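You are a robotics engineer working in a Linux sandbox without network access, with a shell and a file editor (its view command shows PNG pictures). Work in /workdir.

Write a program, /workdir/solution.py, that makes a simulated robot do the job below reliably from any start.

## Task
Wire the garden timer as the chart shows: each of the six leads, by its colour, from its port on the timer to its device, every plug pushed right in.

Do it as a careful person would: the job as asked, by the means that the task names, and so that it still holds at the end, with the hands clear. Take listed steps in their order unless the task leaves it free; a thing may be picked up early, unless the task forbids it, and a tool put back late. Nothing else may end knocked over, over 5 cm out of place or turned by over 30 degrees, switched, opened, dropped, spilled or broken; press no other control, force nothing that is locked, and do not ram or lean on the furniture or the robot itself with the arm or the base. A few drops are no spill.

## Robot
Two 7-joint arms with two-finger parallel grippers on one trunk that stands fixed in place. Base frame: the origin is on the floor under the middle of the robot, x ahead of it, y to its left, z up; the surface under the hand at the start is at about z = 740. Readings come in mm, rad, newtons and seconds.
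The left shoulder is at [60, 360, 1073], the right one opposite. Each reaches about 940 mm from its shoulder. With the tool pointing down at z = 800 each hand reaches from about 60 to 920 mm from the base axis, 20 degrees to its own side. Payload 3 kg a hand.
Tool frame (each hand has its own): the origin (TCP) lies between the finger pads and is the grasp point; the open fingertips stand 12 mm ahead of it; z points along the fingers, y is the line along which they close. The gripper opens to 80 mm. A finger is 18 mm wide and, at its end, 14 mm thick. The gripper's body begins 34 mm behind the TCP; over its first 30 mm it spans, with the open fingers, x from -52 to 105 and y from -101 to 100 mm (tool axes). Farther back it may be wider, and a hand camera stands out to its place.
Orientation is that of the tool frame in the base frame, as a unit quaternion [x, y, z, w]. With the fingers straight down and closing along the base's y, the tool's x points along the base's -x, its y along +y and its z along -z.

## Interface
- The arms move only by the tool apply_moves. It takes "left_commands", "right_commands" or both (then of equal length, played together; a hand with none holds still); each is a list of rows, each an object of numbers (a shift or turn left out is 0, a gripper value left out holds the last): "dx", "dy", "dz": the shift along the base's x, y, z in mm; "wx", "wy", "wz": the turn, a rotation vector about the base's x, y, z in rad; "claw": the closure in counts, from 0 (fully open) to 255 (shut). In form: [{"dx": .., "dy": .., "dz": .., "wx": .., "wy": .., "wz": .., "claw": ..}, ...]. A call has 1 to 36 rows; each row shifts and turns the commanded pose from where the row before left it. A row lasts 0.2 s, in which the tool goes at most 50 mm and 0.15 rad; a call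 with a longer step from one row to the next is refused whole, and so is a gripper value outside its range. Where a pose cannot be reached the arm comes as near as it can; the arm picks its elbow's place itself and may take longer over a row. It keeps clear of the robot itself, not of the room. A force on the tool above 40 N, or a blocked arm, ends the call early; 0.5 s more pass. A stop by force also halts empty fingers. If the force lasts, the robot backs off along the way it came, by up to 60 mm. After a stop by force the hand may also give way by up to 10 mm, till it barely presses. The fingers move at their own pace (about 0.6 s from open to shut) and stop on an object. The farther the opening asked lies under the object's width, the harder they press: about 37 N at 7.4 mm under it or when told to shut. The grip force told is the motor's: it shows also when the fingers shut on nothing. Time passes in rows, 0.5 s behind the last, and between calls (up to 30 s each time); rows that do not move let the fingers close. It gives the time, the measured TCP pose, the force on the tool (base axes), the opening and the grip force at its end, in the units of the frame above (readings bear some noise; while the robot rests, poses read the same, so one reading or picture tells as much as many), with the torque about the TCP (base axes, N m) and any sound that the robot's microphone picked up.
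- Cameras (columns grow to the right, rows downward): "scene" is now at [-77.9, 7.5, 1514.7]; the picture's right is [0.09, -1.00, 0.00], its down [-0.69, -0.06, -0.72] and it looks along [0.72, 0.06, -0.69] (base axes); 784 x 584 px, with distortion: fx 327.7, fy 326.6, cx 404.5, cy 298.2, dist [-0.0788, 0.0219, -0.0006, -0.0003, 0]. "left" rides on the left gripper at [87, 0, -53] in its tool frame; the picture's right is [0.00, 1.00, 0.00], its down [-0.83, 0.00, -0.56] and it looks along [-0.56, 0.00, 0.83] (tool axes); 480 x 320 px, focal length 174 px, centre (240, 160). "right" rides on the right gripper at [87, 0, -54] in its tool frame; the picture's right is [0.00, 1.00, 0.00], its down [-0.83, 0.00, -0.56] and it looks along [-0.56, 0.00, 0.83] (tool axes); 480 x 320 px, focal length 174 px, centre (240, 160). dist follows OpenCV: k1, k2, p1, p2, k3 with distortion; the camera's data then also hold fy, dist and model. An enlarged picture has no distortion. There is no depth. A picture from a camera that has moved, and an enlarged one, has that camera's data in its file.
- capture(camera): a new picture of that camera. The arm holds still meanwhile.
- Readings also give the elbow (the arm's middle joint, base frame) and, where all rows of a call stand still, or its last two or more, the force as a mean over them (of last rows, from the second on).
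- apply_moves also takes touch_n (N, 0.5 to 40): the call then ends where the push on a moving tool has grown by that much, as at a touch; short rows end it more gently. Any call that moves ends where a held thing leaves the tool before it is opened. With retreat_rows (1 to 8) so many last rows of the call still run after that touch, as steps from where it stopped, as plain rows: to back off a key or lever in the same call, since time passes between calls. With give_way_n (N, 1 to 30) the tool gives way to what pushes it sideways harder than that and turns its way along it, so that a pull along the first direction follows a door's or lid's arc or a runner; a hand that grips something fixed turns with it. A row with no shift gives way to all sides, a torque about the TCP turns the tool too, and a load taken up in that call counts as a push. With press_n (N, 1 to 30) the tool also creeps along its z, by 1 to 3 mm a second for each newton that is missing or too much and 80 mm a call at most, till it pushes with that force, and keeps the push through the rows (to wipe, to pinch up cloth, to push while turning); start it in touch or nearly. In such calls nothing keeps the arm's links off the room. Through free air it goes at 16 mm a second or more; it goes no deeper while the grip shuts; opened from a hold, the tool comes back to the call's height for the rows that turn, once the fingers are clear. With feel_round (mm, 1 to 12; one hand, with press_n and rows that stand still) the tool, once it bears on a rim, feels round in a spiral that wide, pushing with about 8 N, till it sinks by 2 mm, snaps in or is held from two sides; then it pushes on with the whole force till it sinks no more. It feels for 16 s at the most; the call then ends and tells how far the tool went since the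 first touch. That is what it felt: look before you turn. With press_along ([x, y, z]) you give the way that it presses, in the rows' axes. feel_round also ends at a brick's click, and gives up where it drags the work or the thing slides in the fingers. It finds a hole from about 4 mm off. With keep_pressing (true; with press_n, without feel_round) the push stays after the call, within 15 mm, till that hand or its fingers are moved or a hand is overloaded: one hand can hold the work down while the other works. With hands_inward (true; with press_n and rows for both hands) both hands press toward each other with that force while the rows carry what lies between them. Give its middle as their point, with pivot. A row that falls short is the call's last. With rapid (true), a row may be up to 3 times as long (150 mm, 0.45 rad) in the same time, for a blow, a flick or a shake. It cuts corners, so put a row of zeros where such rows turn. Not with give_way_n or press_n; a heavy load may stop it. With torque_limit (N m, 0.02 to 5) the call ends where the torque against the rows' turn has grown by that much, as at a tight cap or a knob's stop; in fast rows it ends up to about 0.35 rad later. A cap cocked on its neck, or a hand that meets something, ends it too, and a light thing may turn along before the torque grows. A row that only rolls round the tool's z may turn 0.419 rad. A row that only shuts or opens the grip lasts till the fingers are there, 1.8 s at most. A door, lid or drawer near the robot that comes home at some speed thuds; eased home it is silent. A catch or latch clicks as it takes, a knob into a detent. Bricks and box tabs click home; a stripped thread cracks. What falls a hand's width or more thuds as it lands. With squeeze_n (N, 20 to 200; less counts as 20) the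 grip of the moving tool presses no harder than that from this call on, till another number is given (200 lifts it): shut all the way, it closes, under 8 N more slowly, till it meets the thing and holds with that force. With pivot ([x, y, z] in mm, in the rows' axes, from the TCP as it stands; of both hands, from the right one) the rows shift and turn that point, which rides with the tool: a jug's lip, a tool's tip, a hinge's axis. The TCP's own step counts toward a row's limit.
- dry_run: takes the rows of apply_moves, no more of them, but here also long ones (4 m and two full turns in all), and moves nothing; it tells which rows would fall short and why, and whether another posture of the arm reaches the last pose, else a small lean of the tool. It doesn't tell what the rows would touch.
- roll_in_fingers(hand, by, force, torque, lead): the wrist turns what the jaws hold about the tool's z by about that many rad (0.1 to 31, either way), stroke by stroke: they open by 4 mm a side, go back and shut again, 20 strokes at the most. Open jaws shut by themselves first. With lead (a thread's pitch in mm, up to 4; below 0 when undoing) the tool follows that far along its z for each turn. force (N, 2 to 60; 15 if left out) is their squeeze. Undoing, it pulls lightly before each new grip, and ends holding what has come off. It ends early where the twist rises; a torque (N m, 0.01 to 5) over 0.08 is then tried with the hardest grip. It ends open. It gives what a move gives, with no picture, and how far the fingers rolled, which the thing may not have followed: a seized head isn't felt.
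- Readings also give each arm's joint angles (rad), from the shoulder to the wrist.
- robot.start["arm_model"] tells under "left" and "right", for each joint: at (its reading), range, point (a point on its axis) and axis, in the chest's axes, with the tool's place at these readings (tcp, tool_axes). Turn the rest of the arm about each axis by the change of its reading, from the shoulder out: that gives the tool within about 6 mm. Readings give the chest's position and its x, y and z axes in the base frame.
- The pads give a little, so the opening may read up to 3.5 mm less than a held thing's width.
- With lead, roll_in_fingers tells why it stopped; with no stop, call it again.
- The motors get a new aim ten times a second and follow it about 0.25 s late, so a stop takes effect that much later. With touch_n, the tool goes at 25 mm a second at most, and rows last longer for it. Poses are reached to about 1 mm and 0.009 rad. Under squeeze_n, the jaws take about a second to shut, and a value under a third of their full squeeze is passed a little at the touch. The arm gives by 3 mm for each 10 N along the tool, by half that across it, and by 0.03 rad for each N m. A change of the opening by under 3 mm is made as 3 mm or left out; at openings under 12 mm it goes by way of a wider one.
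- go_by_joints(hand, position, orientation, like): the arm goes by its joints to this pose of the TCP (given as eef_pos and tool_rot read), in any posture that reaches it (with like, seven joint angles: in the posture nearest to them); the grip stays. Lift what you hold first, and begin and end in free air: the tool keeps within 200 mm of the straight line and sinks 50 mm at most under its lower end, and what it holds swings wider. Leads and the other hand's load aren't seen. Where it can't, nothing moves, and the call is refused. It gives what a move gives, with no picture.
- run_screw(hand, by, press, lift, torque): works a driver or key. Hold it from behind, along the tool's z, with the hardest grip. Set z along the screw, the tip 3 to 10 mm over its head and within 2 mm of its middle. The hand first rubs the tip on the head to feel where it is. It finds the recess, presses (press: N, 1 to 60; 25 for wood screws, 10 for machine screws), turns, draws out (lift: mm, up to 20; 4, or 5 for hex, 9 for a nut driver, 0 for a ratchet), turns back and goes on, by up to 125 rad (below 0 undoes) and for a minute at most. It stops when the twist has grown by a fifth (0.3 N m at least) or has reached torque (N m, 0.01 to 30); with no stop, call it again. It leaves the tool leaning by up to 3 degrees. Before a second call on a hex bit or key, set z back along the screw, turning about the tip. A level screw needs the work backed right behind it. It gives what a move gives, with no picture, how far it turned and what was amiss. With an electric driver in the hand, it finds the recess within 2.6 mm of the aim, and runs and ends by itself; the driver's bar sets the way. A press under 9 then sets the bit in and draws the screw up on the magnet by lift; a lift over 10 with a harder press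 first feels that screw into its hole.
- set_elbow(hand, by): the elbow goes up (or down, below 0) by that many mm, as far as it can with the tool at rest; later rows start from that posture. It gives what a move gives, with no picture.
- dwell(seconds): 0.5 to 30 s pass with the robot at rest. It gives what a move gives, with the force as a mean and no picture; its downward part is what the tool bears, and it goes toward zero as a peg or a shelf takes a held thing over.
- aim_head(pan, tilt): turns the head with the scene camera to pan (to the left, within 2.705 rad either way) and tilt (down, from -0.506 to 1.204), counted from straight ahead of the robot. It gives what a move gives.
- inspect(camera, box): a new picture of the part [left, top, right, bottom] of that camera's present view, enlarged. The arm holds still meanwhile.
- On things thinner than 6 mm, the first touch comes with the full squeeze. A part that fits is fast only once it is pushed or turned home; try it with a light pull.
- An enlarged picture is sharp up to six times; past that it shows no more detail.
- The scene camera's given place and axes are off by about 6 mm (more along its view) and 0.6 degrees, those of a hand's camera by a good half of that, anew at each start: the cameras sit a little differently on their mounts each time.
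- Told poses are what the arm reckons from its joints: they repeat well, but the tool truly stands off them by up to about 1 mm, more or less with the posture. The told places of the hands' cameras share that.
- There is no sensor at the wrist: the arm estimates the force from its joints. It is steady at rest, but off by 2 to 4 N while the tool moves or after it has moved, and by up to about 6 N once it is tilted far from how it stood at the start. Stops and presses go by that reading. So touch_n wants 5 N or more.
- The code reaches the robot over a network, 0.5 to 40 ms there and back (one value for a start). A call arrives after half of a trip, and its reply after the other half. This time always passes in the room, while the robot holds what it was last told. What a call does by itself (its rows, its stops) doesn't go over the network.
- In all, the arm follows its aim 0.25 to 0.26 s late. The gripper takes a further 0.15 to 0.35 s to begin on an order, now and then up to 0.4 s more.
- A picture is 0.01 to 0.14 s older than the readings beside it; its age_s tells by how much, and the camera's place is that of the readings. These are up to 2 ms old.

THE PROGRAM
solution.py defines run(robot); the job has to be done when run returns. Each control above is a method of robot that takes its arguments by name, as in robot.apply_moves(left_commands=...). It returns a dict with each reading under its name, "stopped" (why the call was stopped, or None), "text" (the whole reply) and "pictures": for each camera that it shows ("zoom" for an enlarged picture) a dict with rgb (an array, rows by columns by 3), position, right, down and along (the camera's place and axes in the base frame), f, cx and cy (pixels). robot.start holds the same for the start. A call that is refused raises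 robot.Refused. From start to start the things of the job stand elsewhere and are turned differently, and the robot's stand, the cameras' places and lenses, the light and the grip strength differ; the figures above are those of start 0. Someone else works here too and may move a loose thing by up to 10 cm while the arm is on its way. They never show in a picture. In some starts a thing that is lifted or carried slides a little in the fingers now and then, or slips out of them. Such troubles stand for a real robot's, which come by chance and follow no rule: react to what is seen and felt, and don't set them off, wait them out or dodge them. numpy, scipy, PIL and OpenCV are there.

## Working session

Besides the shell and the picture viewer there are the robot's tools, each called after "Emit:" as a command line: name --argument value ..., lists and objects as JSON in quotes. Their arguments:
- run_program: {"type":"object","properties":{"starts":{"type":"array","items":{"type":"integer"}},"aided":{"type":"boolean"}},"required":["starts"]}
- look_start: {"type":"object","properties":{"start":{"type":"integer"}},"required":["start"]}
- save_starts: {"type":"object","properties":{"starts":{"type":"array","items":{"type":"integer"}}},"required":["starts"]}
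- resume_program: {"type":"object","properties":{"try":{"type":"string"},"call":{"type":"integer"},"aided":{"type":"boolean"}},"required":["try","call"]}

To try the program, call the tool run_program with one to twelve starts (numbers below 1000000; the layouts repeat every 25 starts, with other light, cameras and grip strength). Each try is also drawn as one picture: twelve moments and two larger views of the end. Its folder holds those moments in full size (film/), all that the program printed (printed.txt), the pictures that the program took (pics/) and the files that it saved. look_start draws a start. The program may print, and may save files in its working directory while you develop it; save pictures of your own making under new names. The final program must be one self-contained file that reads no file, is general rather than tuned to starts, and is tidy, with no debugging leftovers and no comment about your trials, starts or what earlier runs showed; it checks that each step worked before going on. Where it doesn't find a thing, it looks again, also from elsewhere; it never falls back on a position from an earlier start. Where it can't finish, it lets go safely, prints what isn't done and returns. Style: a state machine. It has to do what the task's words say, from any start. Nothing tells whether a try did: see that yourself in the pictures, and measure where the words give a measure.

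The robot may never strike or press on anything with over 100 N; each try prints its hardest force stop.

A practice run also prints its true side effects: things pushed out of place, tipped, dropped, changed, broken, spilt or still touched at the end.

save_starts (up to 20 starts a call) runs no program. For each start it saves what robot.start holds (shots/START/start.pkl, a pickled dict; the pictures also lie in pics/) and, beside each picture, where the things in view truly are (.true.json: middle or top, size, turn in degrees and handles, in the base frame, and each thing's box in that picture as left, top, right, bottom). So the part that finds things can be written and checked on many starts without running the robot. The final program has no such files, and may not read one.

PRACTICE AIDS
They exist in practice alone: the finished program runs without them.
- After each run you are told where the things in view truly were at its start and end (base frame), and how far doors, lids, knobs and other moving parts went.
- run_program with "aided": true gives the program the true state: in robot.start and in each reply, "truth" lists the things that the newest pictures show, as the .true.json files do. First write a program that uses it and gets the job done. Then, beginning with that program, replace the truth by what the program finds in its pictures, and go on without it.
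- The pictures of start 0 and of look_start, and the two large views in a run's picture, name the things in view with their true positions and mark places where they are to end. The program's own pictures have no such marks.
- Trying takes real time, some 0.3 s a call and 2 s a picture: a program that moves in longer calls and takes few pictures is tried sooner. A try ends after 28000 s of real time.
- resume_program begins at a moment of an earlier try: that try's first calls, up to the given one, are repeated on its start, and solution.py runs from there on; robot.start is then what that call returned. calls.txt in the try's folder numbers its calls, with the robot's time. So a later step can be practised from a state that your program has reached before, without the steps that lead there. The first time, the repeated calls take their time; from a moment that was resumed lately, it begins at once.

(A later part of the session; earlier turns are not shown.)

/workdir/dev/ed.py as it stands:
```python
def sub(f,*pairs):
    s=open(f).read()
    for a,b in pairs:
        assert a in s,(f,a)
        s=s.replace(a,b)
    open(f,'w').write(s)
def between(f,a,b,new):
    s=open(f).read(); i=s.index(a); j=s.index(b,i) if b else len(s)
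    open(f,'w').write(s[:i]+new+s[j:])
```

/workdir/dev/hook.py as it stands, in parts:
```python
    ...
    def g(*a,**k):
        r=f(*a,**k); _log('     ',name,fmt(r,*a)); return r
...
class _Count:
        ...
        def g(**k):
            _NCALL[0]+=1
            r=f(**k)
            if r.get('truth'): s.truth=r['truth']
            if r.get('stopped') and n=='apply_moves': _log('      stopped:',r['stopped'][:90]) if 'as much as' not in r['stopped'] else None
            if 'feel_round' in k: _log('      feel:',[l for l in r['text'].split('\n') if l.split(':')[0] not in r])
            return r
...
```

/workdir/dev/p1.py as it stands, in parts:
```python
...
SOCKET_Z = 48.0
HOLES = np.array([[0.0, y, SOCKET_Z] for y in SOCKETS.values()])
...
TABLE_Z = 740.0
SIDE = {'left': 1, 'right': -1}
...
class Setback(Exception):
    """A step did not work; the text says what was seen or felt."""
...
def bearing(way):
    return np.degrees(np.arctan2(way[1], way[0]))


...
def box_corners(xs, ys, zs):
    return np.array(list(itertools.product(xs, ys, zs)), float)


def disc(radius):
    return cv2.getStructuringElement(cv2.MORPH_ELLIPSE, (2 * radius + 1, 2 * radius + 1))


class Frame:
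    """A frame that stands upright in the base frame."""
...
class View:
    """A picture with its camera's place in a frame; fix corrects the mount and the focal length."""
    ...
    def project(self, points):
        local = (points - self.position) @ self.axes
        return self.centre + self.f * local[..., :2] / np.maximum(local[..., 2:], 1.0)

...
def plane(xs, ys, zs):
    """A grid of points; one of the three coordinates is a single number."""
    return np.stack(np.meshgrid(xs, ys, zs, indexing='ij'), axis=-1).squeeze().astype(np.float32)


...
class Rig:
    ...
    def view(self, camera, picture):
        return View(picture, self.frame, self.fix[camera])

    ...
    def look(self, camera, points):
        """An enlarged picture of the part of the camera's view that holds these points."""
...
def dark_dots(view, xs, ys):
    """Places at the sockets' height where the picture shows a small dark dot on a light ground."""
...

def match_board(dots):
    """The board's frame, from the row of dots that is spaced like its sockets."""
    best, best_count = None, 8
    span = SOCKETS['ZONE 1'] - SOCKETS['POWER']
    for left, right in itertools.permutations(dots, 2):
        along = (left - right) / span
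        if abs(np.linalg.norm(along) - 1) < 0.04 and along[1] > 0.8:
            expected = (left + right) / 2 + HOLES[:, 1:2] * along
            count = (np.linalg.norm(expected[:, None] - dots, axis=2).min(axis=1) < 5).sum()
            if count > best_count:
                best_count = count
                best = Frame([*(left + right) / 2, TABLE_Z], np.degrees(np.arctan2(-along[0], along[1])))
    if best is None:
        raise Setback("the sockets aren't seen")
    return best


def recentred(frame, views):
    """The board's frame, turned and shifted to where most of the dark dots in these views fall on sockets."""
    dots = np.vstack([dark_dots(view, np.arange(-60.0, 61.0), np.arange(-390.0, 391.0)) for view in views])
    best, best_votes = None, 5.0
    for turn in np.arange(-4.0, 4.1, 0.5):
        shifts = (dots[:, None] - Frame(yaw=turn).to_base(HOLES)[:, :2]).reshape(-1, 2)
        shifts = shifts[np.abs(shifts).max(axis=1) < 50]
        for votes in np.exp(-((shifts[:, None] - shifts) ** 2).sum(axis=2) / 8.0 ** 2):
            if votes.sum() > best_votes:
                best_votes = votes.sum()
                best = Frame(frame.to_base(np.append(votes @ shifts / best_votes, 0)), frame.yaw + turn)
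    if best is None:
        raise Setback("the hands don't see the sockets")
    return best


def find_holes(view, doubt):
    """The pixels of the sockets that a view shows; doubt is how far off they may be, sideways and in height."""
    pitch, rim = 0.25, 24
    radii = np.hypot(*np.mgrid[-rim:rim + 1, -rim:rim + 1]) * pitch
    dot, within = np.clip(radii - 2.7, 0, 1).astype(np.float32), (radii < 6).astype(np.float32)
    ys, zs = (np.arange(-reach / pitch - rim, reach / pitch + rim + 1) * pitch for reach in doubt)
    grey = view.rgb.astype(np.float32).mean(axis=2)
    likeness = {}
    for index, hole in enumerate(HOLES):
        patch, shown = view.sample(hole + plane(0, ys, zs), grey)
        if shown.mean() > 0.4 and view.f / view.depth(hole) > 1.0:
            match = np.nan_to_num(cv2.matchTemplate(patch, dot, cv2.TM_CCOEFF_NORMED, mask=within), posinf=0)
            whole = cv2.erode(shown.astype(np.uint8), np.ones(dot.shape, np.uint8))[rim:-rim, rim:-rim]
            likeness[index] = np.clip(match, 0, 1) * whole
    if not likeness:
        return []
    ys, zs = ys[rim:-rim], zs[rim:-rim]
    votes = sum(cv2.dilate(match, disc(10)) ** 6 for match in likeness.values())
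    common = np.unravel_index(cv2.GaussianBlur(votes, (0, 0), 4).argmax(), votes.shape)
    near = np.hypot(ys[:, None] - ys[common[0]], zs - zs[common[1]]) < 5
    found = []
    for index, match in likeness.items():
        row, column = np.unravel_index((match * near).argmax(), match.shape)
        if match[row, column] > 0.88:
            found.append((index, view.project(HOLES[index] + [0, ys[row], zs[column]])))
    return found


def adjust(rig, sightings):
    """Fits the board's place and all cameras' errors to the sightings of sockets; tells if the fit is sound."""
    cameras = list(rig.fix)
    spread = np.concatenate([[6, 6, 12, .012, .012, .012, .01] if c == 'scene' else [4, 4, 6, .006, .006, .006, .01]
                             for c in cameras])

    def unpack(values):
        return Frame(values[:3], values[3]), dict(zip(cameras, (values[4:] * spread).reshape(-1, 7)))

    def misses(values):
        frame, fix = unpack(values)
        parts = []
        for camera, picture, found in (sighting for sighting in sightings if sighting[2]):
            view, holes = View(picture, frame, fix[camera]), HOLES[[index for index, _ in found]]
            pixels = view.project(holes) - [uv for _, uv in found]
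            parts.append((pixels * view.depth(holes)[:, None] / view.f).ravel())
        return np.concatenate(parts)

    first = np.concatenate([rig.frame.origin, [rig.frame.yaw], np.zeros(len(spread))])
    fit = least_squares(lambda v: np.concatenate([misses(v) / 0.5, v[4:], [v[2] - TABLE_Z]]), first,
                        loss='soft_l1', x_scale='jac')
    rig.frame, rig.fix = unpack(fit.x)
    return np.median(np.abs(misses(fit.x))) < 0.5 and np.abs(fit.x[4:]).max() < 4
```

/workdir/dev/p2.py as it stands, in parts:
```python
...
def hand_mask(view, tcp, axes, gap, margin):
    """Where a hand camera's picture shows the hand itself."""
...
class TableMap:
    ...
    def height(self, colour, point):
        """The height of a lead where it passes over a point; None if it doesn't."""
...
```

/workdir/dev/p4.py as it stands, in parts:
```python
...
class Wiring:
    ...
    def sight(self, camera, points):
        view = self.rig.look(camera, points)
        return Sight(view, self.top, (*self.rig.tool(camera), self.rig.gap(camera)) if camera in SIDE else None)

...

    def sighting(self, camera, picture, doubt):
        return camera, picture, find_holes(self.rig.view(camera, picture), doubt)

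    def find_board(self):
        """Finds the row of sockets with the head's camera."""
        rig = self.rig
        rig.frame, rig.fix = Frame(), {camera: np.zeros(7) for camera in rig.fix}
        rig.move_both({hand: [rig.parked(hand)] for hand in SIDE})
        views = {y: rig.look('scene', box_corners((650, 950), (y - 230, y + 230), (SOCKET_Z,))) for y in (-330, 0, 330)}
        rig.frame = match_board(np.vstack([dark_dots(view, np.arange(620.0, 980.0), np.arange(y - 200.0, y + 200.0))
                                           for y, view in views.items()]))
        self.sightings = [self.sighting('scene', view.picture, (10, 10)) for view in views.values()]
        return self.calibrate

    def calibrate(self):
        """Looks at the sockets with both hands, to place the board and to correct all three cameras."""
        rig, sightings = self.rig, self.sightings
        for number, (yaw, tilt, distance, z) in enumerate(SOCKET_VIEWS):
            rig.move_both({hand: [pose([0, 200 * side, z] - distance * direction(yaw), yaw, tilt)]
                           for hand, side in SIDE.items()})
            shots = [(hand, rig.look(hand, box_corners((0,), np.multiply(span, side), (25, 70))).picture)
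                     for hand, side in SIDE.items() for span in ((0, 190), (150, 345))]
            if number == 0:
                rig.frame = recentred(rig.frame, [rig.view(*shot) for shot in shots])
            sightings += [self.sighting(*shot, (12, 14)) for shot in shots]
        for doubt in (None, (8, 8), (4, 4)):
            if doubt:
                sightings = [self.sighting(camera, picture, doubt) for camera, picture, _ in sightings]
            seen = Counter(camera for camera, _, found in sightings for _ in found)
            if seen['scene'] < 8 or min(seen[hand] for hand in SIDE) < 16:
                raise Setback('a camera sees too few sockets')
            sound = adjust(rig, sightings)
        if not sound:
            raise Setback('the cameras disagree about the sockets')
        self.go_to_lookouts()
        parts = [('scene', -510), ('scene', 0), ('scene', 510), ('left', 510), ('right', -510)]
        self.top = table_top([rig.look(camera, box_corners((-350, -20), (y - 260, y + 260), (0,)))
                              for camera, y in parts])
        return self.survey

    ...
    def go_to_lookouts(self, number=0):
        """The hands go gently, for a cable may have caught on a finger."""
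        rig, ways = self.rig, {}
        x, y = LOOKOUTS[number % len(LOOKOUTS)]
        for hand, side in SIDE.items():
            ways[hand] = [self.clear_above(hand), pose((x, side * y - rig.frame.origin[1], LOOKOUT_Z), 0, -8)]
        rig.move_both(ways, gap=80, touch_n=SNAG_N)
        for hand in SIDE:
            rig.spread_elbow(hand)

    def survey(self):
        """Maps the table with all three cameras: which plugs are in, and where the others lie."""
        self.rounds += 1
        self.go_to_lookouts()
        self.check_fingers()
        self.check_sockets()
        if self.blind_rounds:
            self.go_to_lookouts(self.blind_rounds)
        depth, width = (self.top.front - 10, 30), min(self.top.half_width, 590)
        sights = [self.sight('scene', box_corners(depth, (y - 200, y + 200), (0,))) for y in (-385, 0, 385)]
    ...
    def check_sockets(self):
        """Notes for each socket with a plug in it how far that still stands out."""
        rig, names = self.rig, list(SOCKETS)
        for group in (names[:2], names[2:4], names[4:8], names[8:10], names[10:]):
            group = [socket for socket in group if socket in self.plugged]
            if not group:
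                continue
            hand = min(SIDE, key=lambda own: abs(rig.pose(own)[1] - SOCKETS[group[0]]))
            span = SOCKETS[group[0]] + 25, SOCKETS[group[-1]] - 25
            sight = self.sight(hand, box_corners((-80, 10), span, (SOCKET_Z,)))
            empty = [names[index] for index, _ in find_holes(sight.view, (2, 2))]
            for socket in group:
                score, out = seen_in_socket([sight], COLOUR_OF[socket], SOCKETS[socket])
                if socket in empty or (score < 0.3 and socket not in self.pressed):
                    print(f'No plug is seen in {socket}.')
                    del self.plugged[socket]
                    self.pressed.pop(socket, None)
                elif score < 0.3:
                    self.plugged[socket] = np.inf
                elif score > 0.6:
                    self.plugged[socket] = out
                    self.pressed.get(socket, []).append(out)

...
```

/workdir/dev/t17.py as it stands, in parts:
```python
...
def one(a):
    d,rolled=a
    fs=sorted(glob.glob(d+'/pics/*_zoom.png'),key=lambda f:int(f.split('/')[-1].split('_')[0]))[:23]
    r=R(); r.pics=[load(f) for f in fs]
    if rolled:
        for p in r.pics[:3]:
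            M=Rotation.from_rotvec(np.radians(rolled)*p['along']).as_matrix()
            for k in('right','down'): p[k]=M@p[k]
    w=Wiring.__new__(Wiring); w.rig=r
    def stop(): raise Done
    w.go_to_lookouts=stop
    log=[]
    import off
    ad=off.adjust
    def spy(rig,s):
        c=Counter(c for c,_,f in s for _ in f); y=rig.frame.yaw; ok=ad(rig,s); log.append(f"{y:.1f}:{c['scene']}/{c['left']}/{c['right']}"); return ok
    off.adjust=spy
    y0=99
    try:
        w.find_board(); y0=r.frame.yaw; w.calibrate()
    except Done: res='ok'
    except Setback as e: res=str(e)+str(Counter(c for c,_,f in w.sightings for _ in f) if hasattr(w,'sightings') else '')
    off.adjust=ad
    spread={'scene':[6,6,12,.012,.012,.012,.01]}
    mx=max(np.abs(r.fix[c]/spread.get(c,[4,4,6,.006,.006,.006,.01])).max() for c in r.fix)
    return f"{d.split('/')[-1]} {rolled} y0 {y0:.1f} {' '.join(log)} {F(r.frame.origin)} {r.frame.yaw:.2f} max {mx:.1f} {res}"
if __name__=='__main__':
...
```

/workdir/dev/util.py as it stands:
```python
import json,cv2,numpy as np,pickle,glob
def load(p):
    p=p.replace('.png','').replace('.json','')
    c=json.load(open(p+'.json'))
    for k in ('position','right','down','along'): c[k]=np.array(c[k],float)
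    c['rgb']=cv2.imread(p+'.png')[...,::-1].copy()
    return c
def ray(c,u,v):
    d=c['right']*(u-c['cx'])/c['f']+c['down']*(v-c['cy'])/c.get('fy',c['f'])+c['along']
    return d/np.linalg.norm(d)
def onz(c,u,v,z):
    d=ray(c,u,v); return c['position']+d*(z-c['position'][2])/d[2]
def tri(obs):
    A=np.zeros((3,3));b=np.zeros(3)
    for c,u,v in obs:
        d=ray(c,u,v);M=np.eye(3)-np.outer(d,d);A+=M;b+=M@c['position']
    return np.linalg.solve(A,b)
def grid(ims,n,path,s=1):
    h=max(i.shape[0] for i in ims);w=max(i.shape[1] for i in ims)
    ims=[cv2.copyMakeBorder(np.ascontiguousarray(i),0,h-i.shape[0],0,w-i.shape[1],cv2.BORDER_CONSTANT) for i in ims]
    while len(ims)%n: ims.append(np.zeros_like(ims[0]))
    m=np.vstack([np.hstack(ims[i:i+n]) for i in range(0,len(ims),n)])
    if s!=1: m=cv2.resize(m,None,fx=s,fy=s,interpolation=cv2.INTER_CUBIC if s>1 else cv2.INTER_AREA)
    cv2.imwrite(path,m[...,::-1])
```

View /workdir/dev/v/a.png

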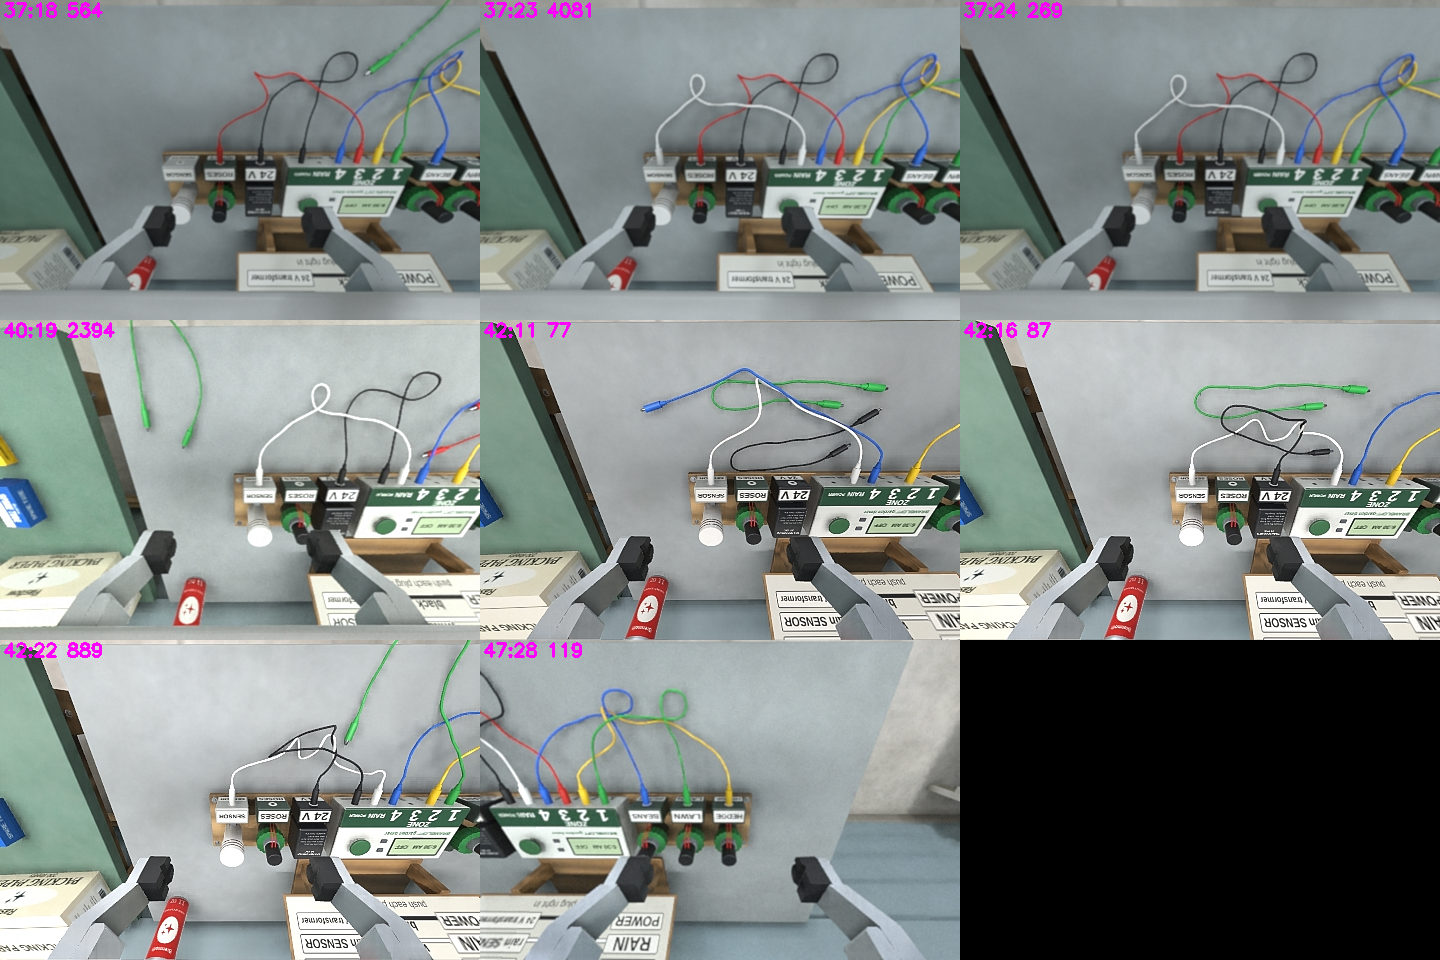

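```bash
cd /workdir/dev && mkdir -p old9 && cp p?.py hook.py old9/ && python - <<'E'
from ed import *
between('p4.py','    def sighting(self, camera, picture, doubt):','    def find_board','')
sub('p4.py',("self.sightings = [self.sighting('scene', view.picture, (10, 10)) for view in views.values()]",
"self.sightings = [sighting(rig, 'scene', view.picture, rig.frame, 10) for view in views.values()]"))
between('p4.py',"            shots = [(hand, rig.look(hand, box_corners((0,)","        self.go_to_lookouts()\n        parts",
'''            for hand, side in SIDE.items():
                views = [rig.look(hand, box_corners((0,), np.multiply(span, side), (25, 70)))
                         for span in ((0, 190), (150, 345))]
                frame = rig.frame if number else recentred(rig.frame, views)
                sightings += [sighting(rig, hand, view.picture, frame, 13) for view in views]
            adjust(rig, sightings)
        for doubt in (10, 4):
            sightings = [sighting(rig, camera, picture, rig.frame, doubt) for camera, picture, _ in sightings]
            miss = adjust(rig, sightings)
        seen = Counter(camera for camera, _, found in sightings for _ in found)
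        if seen['scene'] < 8 or min(seen[hand] for hand in SIDE) < 14:
            raise Setback('a camera sees too few sockets')
        if miss > 0.5:
            raise Setback('the cameras disagree about the sockets')
''')
sub('p4.py',("find_holes(sight.view, (2, 2))","find_holes(sight.view, 2)"))
sub('p1.py',
('''doubt is how far off they may be, sideways and in height."""''','''doubt is how far off they may be."""'''),
("    ys, zs = (np.arange(-reach / pitch - rim, reach / pitch + rim + 1) * pitch for reach in doubt)\n","    steps = np.arange(-doubt / pitch - rim, doubt / pitch + rim + 1) * pitch\n"),
("hole + plane(0, ys, zs), grey","hole + plane(0, steps, steps), grey"),
("    ys, zs = ys[rim:-rim], zs[rim:-rim]\n","    ys = zs = steps[rim:-rim]\n"),
('''def adjust(rig, sightings):
    """Fits the board's place and all cameras' errors to the sightings of sockets; tells if the fit is sound."""
''','''def sighting(rig, camera, picture, frame, doubt):
    return camera, picture, find_holes(View(picture, frame, rig.fix[camera]), doubt)


def adjust(rig, sightings):
    """Fits the board's place and all cameras' errors to the sightings of sockets; gives the usual miss."""
    if not any(found for _, _, found in sightings):
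        raise Setback('no socket is seen clearly')
'''),
("    return np.median(np.abs(misses(fit.x))) < 0.5 and np.abs(fit.x[4:]).max() < 4","    return np.median(np.abs(misses(fit.x)))"),
("    best, best_votes = None, 5.0\n","    best, best_votes = frame, 4.0\n"),
('''    if best is None:
        raise Setback("the hands don't see the sockets")
''',''))
sub('t17.py',('''        for p in r.pics[:3]:
            M=Rotation.from_rotvec(np.radians(rolled)*p['along']).as_matrix()
            for k in('right','down'): p[k]=M@p[k]
''','''        g=np.random.default_rng(int(d.split('start')[1])+int(rolled*1000)); E={c:g.normal(size=6)*rolled*np.array([6,6,10,.0105,.0105,.0105])*(1 if c==0 else .55) for c in range(3)}
        for i,p in enumerate(r.pics):
            e=E[0 if i<3 else 1+(i-3)//2%2]; A=np.column_stack([p['right'],p['down'],p['along']]); M=Rotation.from_rotvec(A@e[3:]).as_matrix(); p['position']=p['position']+A@e[:3]
            for k in('right','down','along'): p[k]=M@p[k]
'''),('''log.append(f"{y:.1f}:{c['scene']}/{c['left']}/{c['right']}")''','''log.append(f"{c['scene']}/{c['left']}/{c['right']}:{ok:.2f}")'''),("' '.join(log)","' '.join(log[:1]+log[4:5]+log[6:])"))
E
time python t17.py '(0,)' '049*' '042*'
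```

```text
049_start37 0 y0 1.3 17/7/7:0.03 17/32/30:0.08 17/32/30:0.03 [776.4, -100.8, 739.0] 0.00 max 1.3 ok
049_start38 0 y0 -0.6 17/7/7:0.05 17/31/31:0.09 17/31/31:0.04 [776.4, -50.3, 739.1] -0.03 max 1.2 ok
049_start39 0 y0 -0.3 15/7/7:0.04 15/32/31:0.09 15/32/31:0.04 [776.6, -0.9, 738.8] 0.01 max 1.6 ok
049_start40 0 y0 0.3 17/7/7:0.06 17/32/32:0.09 17/32/32:0.06 [776.4, 49.6, 738.6] -0.23 max 1.8 ok
049_start41 0 y0 -0.3 15/7/7:0.05 15/32/32:0.10 15/32/32:0.06 [776.4, -0.6, 739.5] -0.06 max 1.1 ok
049_start42 0 y0 0.3 14/7/7:0.03 14/32/32:0.07 14/32/32:0.02 [777.2, -0.8, 739.6] -0.05 max 0.8 ok
049_start43 0 y0 1.6 17/8/7:0.04 17/33/32:0.08 17/33/32:0.03 [776.4, 50.1, 739.5] -0.04 max 1.4 ok
049_start44 0 y0 -0.6 15/6/7:0.05 15/30/32:0.09 15/30/32:0.06 [776.7, -0.5, 739.1] -0.01 max 1.3 ok
049_start45 0 y0 0.3 14/7/7:0.06 14/31/32:0.10 15/31/32:0.05 [776.3, -0.7, 739.7] 0.21 max 1.6 ok
049_start46 0 y0 1.0 17/7/8:0.05 17/31/32:0.06 17/31/32:0.04 [776.6, -99.7, 739.4] 0.00 max 1.7 ok
049_start47 0 y0 -0.0 16/7/7:0.05 16/33/32:0.12 16/32/32:0.08 [775.9, -1.8, 738.9] 0.14 max 0.7 ok
049_start48 0 y0 -0.0 16/7/7:0.04 16/32/31:0.11 16/32/31:0.13 [777.0, -0.0, 739.6] -0.06 max 1.6 ok
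042_start12 0 y0 0.3 17/7/7:0.04 17/31/32:0.11 17/31/32:0.07 [775.2, -100.6, 737.6] -0.13 max 1.3 ok
042_start13 0 y0 0.3 17/7/7:0.03 17/32/32:0.11 17/32/32:0.12 [777.0, -50.3, 738.5] -0.15 max 0.9 ok
042_start14 0 y0 0.3 15/7/7:0.06 15/32/32:0.09 15/32/32:0.05 [776.2, 1.0, 740.4] 0.10 max 1.3 ok
042_start15 0 y0 -0.0 17/7/7:0.05 17/31/33:0.09 17/31/33:0.04 [776.5, 50.8, 738.9] 0.03 max 1.7 ok
042_start16 0 y0 -0.0 15/7/7:0.05 15/32/32:0.11 15/32/32:0.06 [776.8, -0.2, 739.3] 0.11 max 0.6 ok
042_start17 0 y0 0.6 15/7/7:0.04 15/32/30:0.10 15/32/30:0.06 [776.7, -1.3, 738.8] -0.13 max 1.0 ok
042_start18 0 y0 -0.6 17/7/7:0.05 17/31/33:0.09 17/31/33:0.04 [776.2, 49.5, 739.6] 0.03 max 1.2 ok
042_start19 0 y0 0.3 15/7/7:0.04 15/31/32:0.08 15/31/32:0.03 [776.5, -0.1, 739.1] -0.11 max 1.3 ok
042_start20 0 y0 -0.3 15/7/7:0.05 15/31/32:0.12 15/31/32:0.10 [777.7, -2.1, 740.3] -0.09 max 1.2 ok
042_start21 0 y0 -0.0 17/7/7:0.04 17/30/32:0.11 17/30/32:0.07 [776.7, -100.7, 739.8] -0.06 max 1.1 ok
042_start22 0 y0 -0.0 15/7/7:0.04 15/31/32:0.12 15/31/32:0.12 [776.5, 0.4, 739.8] 0.20 max 1.3 ok
042_start23 0 y0 0.3 15/7/7:0.03 15/31/31:0.07 15/31/31:0.03 [776.7, 0.6, 739.3] 0.04 max 1.1 ok
real	0m44.709s
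user	1m23.304s
sys	0m0.782s
```

```bash
cd /workdir/dev && python t17.py '(1.0,2.0)' '049*' '042*' '040*' '039*' '033*' '032*' > /tmp/cal.txt; wc -l /tmp/cal.txt; grep -vc " ok$" /tmp/cal.txt; grep -v " ok$" /tmp/cal.txt | cut -c1-220; python - <<'E'
import re,numpy as np
for k in('1.0','2.0'):
    R=[]
    for l in open('/tmp/cal.txt'):
        if l.split()[1]==k and l.strip().endswith('ok'):
            o=eval(re.search(r'\[.*?\]',l).group(0)); R.append([o[0]-776.6,(o[1]+25)%50-25,o[2]-739.3,float(l.split()[-2]),min(map(int,re.findall(r'\d+/(\d+)/(\d+):',l)[-1]))])
    R=np.array(R); print(k,len(R),R.std(0).round(2),np.abs(R).max(0),R[:,4].min())
E
```

```text
96 /tmp/cal.txt
25
049_start40 2.0 y0 -1.6 14/0/0:0.04 14/0/3:0.04 17/13/17:0.17 [778.0, 123.6, 737.6] -0.50 max 10.9 a camera sees too few socketsCounter({'scene': 14, 'right': 3})
049_start42 1.0 y0 99.0  [0.0, 0.0, 740.0] 0.00 max 0.0 the sockets aren't seen
049_start42 2.0 y0 99.0  [0.0, 0.0, 740.0] 0.00 max 0.0 the sockets aren't seen
049_start43 1.0 y0 99.0  [0.0, 0.0, 740.0] 0.00 max 0.0 the sockets aren't seen
049_start43 2.0 y0 99.0  [0.0, 0.0, 740.0] 0.00 max 0.0 the sockets aren't seen
049_start45 2.0 y0 -1.3 14/1/0:0.06 14/11/0:0.17 15/31/0:0.07 [776.2, -0.9, 740.5] 0.16 max 4.7 a camera sees too few socketsCounter({'scene': 14, 'left': 11})
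049_start48 2.0 y0 99.0  [0.0, 0.0, 740.0] 0.00 max 0.0 the sockets aren't seen
042_start12 1.0 y0 99.0  [0.0, 0.0, 740.0] 0.00 max 0.0 the sockets aren't seen
042_start17 2.0 y0 99.0  [0.0, 0.0, 740.0] 0.00 max 0.0 the sockets aren't seen
042_start20 2.0 y0 99.0  [0.0, 0.0, 740.0] 0.00 max 0.0 the sockets aren't seen
042_start21 2.0 y0 99.0  [0.0, 0.0, 740.0] 0.00 max 0.0 the sockets aren't seen
042_start22 2.0 y0 99.0  [0.0, 0.0, 740.0] 0.00 max 0.0 the sockets aren't seen
040_start125 2.0 y0 99.0  [0.0, 0.0, 740.0] 0.00 max 0.0 the sockets aren't seen
040_start127 2.0 y0 99.0  [0.0, 0.0, 740.0] 0.00 max 0.0 the sockets aren't seen
040_start131 2.0 y0 99.0  [0.0, 0.0, 740.0] 0.00 max 0.0 the sockets aren't seen
040_start132 2.0 y0 99.0  [0.0, 0.0, 740.0] 0.00 max 0.0 the sockets aren't seen
040_start133 2.0 y0 99.0  [0.0, 0.0, 740.0] 0.00 max 0.0 the sockets aren't seen
040_start134 2.0 y0 99.0  [0.0, 0.0, 740.0] 0.00 max 0.0 the sockets aren't seen
040_start136 1.0 y0 99.0  [0.0, 0.0, 740.0] 0.00 max 0.0 the sockets aren't seen
040_start136 2.0 y0 1.3 18/6/1:0.05 18/30/11:0.14 18/31/11:0.05 [774.8, -99.2, 740.0] -0.49 max 3.4 a camera sees too few socketsCounter({'left': 30, 'scene': 18, 'right': 11})
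039_start102 2.0 y0 99.0  [0.0, 0.0, 740.0] 0.00 max 0.0 the sockets aren't seen
039_start103 1.0 y0 -0.0 14/4/5:0.07 14/13/30:0.10 16/13/31:0.08 [776.6, 0.6, 738.2] -0.18 max 20.3 a camera sees too few socketsCounter({'right': 30, 'scene': 14, 'left': 13})
039_start104 2.0 y0 99.0  [0.0, 0.0, 740.0] 0.00 max 0.0 the sockets aren't seen
039_start107 2.0 y0 -1.5 15/0/0:0.02 15/0/0:0.02 16/0/0:0.00 [814.1, 3.3, 740.1] -1.46 max 0.8 a camera sees too few socketsCounter({'scene': 15})
039_start111 1.0 y0 99.0  [0.0, 0.0, 740.0] 0.00 max 0.0 the sockets aren't seen
1.0 42 [0.3  0.7  0.44 0.64 0.65] [ 1.1  2.1  1.1  4.1 32. ] 30.0
2.0 29 [0.42 8.42 0.56 3.94 4.67] [ 1.8 23.6  1.2 19.5 32. ] 19.0multiprocessing.pool.RemoteTraceback: 
"""
Traceback (most recent call last):
  File "/workdir/dev/t17.py", line 31, in one
    w.find_board(); y0=r.frame.yaw; w.calibrate()
    ~~~~~~~~~~~~^^
  File "<string>", line 1110, in find_board
  File "/workdir/dev/t17.py", line 9, in look
    def look(s,c,pts): return s.view(c,s.pics.pop(0))
                                       ~~~~~~~~~~^^^
IndexError: pop from empty list
"""

The above exception was the direct cause of the following exception:

Traceback (most recent call last):
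  File "/workdir/dev/t17.py", line 42, in <module>
    for l in P.imap(one,[(d,x) for d in ds for x in rolls]): print(l,flush=True)
             ~~~~~~^^^^^^^^^^^^^^^^^^^^^^^^^^^^^^^^^^^^^^^^
IndexError: pop from empty list
```

```bash
cd /workdir/dev && python - <<'E'
from ed import *
between('p1.py','def match_board(dots):','def find_holes','''def socket_row(dots, least):
    """The places of the sockets, from the row of dots that is spaced most like them; so many have to fit."""
    best, best_merit, ys = None, least, HOLES[:, 1]
    for left, right in itertools.combinations(ys, 2):
        along = (dots[:, None] - dots) / (left - right)
        first, second = np.nonzero((np.abs(np.linalg.norm(along, axis=2) - 1) < 0.2) & (along[..., 1] > 0.7))
        for row in dots[first, None] + (ys - left)[:, None] * along[first, second, None]:
            merit = np.exp(-((row[:, None] - dots) ** 2).sum(axis=2).min(axis=1) / 5.0 ** 2).sum()
            if merit > best_merit:
                best, best_merit = row, merit
    if best is None:
        raise Setback("the sockets aren't seen")
    return best


def first_sightings(camera, views, dots, least):
    """Tells which of each view's dots are which sockets, however far the camera is off; gives their row too."""
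    row, sightings = socket_row(np.vstack(dots), least), []
    for view, own in zip(views, dots):
        pairs = np.argwhere(np.linalg.norm(row[:, None] - own, axis=2) < 5)
        found = [(index, view.project(np.append(own[dot], SOCKET_Z))) for index, dot in pairs]
        sightings.append((camera, view.picture, found))
    return sightings, row


''')
between('p1.py','def sighting(rig','def adjust','''def sighting(camera, view, doubt):
    return camera, view.picture, find_holes(view, doubt)


''')
between('p4.py',"        views = {y: rig.look('scene'","        return self.calibrate",
'''        parts = (-330.0, 0.0, 330.0)
        views = [rig.look('scene', box_corners((650, 950), (y - 230, y + 230), (SOCKET_Z,))) for y in parts]
        dots = [dark_dots(view, np.arange(620.0, 980.0), np.arange(y - 200, y + 200)) for y, view in zip(parts, views)]
        self.sightings, row = first_sightings('scene', views, dots, 7.5)
        rig.frame = Frame([*row.mean(axis=0), TABLE_Z], bearing(row[0] - row[-1]) - 90)
''')
sub('p4.py',('''                frame = rig.frame if number else recentred(rig.frame, views)
                sightings += [sighting(rig, hand, view.picture, frame, 13) for view in views]
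''','''                if number == 0:
                    dots = [dark_dots(view, np.arange(-100.0, 101.0), np.arange(-420.0, 421.0)) for view in views]
                    sightings += first_sightings(hand, views, dots, 5.0)[0]
                else:
                    sightings += [sighting(hand, view, 13) for view in views]
'''),("sighting(rig, camera, picture, rig.frame, doubt) for","sighting(camera, rig.view(camera, picture), doubt) for"))
E
cat > calstat.sh <<'X'
wc -l /tmp/cal.txt; grep -v " ok$" /tmp/cal.txt | cut -c1-200; python - <<'E'
import re,numpy as np
for k in('0','1.0','2.0'):
    R=[]
    for l in open('/tmp/cal.txt'):
        if l.split()[1]==k and l.strip().endswith('ok'):
            o=eval(re.search(r'\[.*?\]',l).group(0)); R.append([o[0]-776.6,(o[1]+25)%50-25,o[2]-739.3,float(l.split()[-2]),min(map(int,re.findall(r'\d+/(\d+)/(\d+):',l)[-1]))])
            if abs(R[-1][1])>4 or R[-1][4]<24: print(l.strip())
    R=np.array(R); print(k,len(R),R.std(0).round(2),np.abs(R).max(0),R[:,4].min())
E
X
time python t17.py '(0,1.0,2.0)' '049*' '042*' '040*' '039*' > /tmp/cal.txt; bash calstat.sh
```

```text
144 /tmp/cal.txt
0 48 [0.37 0.66 0.51 0.29 0.75] [ 1.5  2.   1.8  1.8 32. ] 29.0
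1.0 48 [0.38 0.66 0.52 0.65 0.75] [ 1.5  2.   1.9  4.  32. ] 29.0
2.0 48 [0.37 0.68 0.53 1.05 0.73] [ 1.4  2.   1.9  6.1 32. ] 29.0
real	4m35.937s
user	8m54.825s
sys	0m3.981s
```

```bash
cd /workdir/dev && cat > t23.py <<'E'
from off import *
def masks(s,h):
    fr=Frame(); p=s['lens'][h]; u=View(p,fr,np.zeros(7)); o,ax=s['mount'][h]; axes=u.axes@ax.T
    return View(p,fr,s['fix'][h]),(u.position-axes@o,axes,80)
def cases():
    for st,a,b,h in(('040_start135','045_start135','046_start135','left'),('044_start21','047_start21','048_start21','right')):
        s=pickle.load(open(f'/workdir/runs/{st}/state01.pkl','rb'))
        A,B=(pickle.load(open(f'/workdir/runs/{x}/both.pkl','rb')) for x in(a,b))
        yield 'POS'+st,B[h]['rgb'],A[h]['rgb'],masks(s,h)
    for d in sorted(x for p in (sys.argv[1:] or ['049_*']) for x in glob.glob('/workdir/runs/'+p)):
        if not os.path.exists(d+'/state01.pkl'): continue
        s=pickle.load(open(d+'/state01.pkl','rb')); n=0; h=None
        for l in open(d+'/log.txt'):
            m=re.search(r' choose .*? (left|right) cost',l)
            if m: h=m.group(1)
            if ' survey ' in l:
                n+=1; im=cv2.imread(f'{d}/fing{n:02d}.png') if os.path.exists(f'{d}/fing{n:02d}.png') else None
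                if im is not None: yield f'{d.split("start")[1]}:{n}',im[:,:480,::-1].copy(),im[:,480:,::-1].copy(),masks(s,h)
def feat(a,b,m):
    now,before=(cv2.GaussianBlur(x.astype(np.float32),(0,0),0.8)+4 for x in(a,b))
    gain=np.median((now/before).reshape(-1,3),axis=0); before=before*gain
    change=np.maximum(now-1.15*cv2.dilate(before,disc(2)),0.8*cv2.erode(before,disc(2))-now).max(axis=2)
    new=cv2.morphologyEx(np.uint8(change>12),cv2.MORPH_OPEN,disc(2))>0
    on=cv2.erode(np.uint8(hand_mask(m[0],*m[1],0)),disc(3))>0; by=hand_mask(m[0],*m[1],14)
    return gain.mean(),new,on,by
if __name__=='__main__':
    ims=[]; n=0
    for name,a,b,m in cases():
        g,new,on,by=feat(a,b,m); n+=1
        if (new&by).sum()>0:
            print(name,round(g,2),(new&on).sum(),(new&by).sum())
            if (new&by).sum()>70:
                im=a.copy(); im[new]=(255,0,255); im[cv2.morphologyEx(np.uint8(on),cv2.MORPH_GRADIENT,np.ones((2,2)))>0]=(0,255,255); ims+= [im[150:],b[150:]]
    print(n); grid(ims[:14],2,'v/a.png')
E
python t23.py
```

```text
POS040_start135 1.02 483 1229
POS044_start21 1.01 514 752
41:8 1.0 0 14
41:9 0.97 0 14
41:12 1.01 0 14
41:16 0.95 0 11
41:17 1.07 0 14
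41:18 1.01 0 36
41:21 1.0 0 36
42:11 0.96 78 78
42:12 1.03 17 17
42:13 1.09 23 23
42:15 1.04 62 62
42:16 1.05 84 84
42:17 1.06 29 29
42:19 1.0 20 20
42:21 1.05 52 52
42:22 1.13 39 39
42:23 1.01 68 68
42:27 1.03 63 63
47:5 0.99 0 22
47:28 1.02 0 66
274
```

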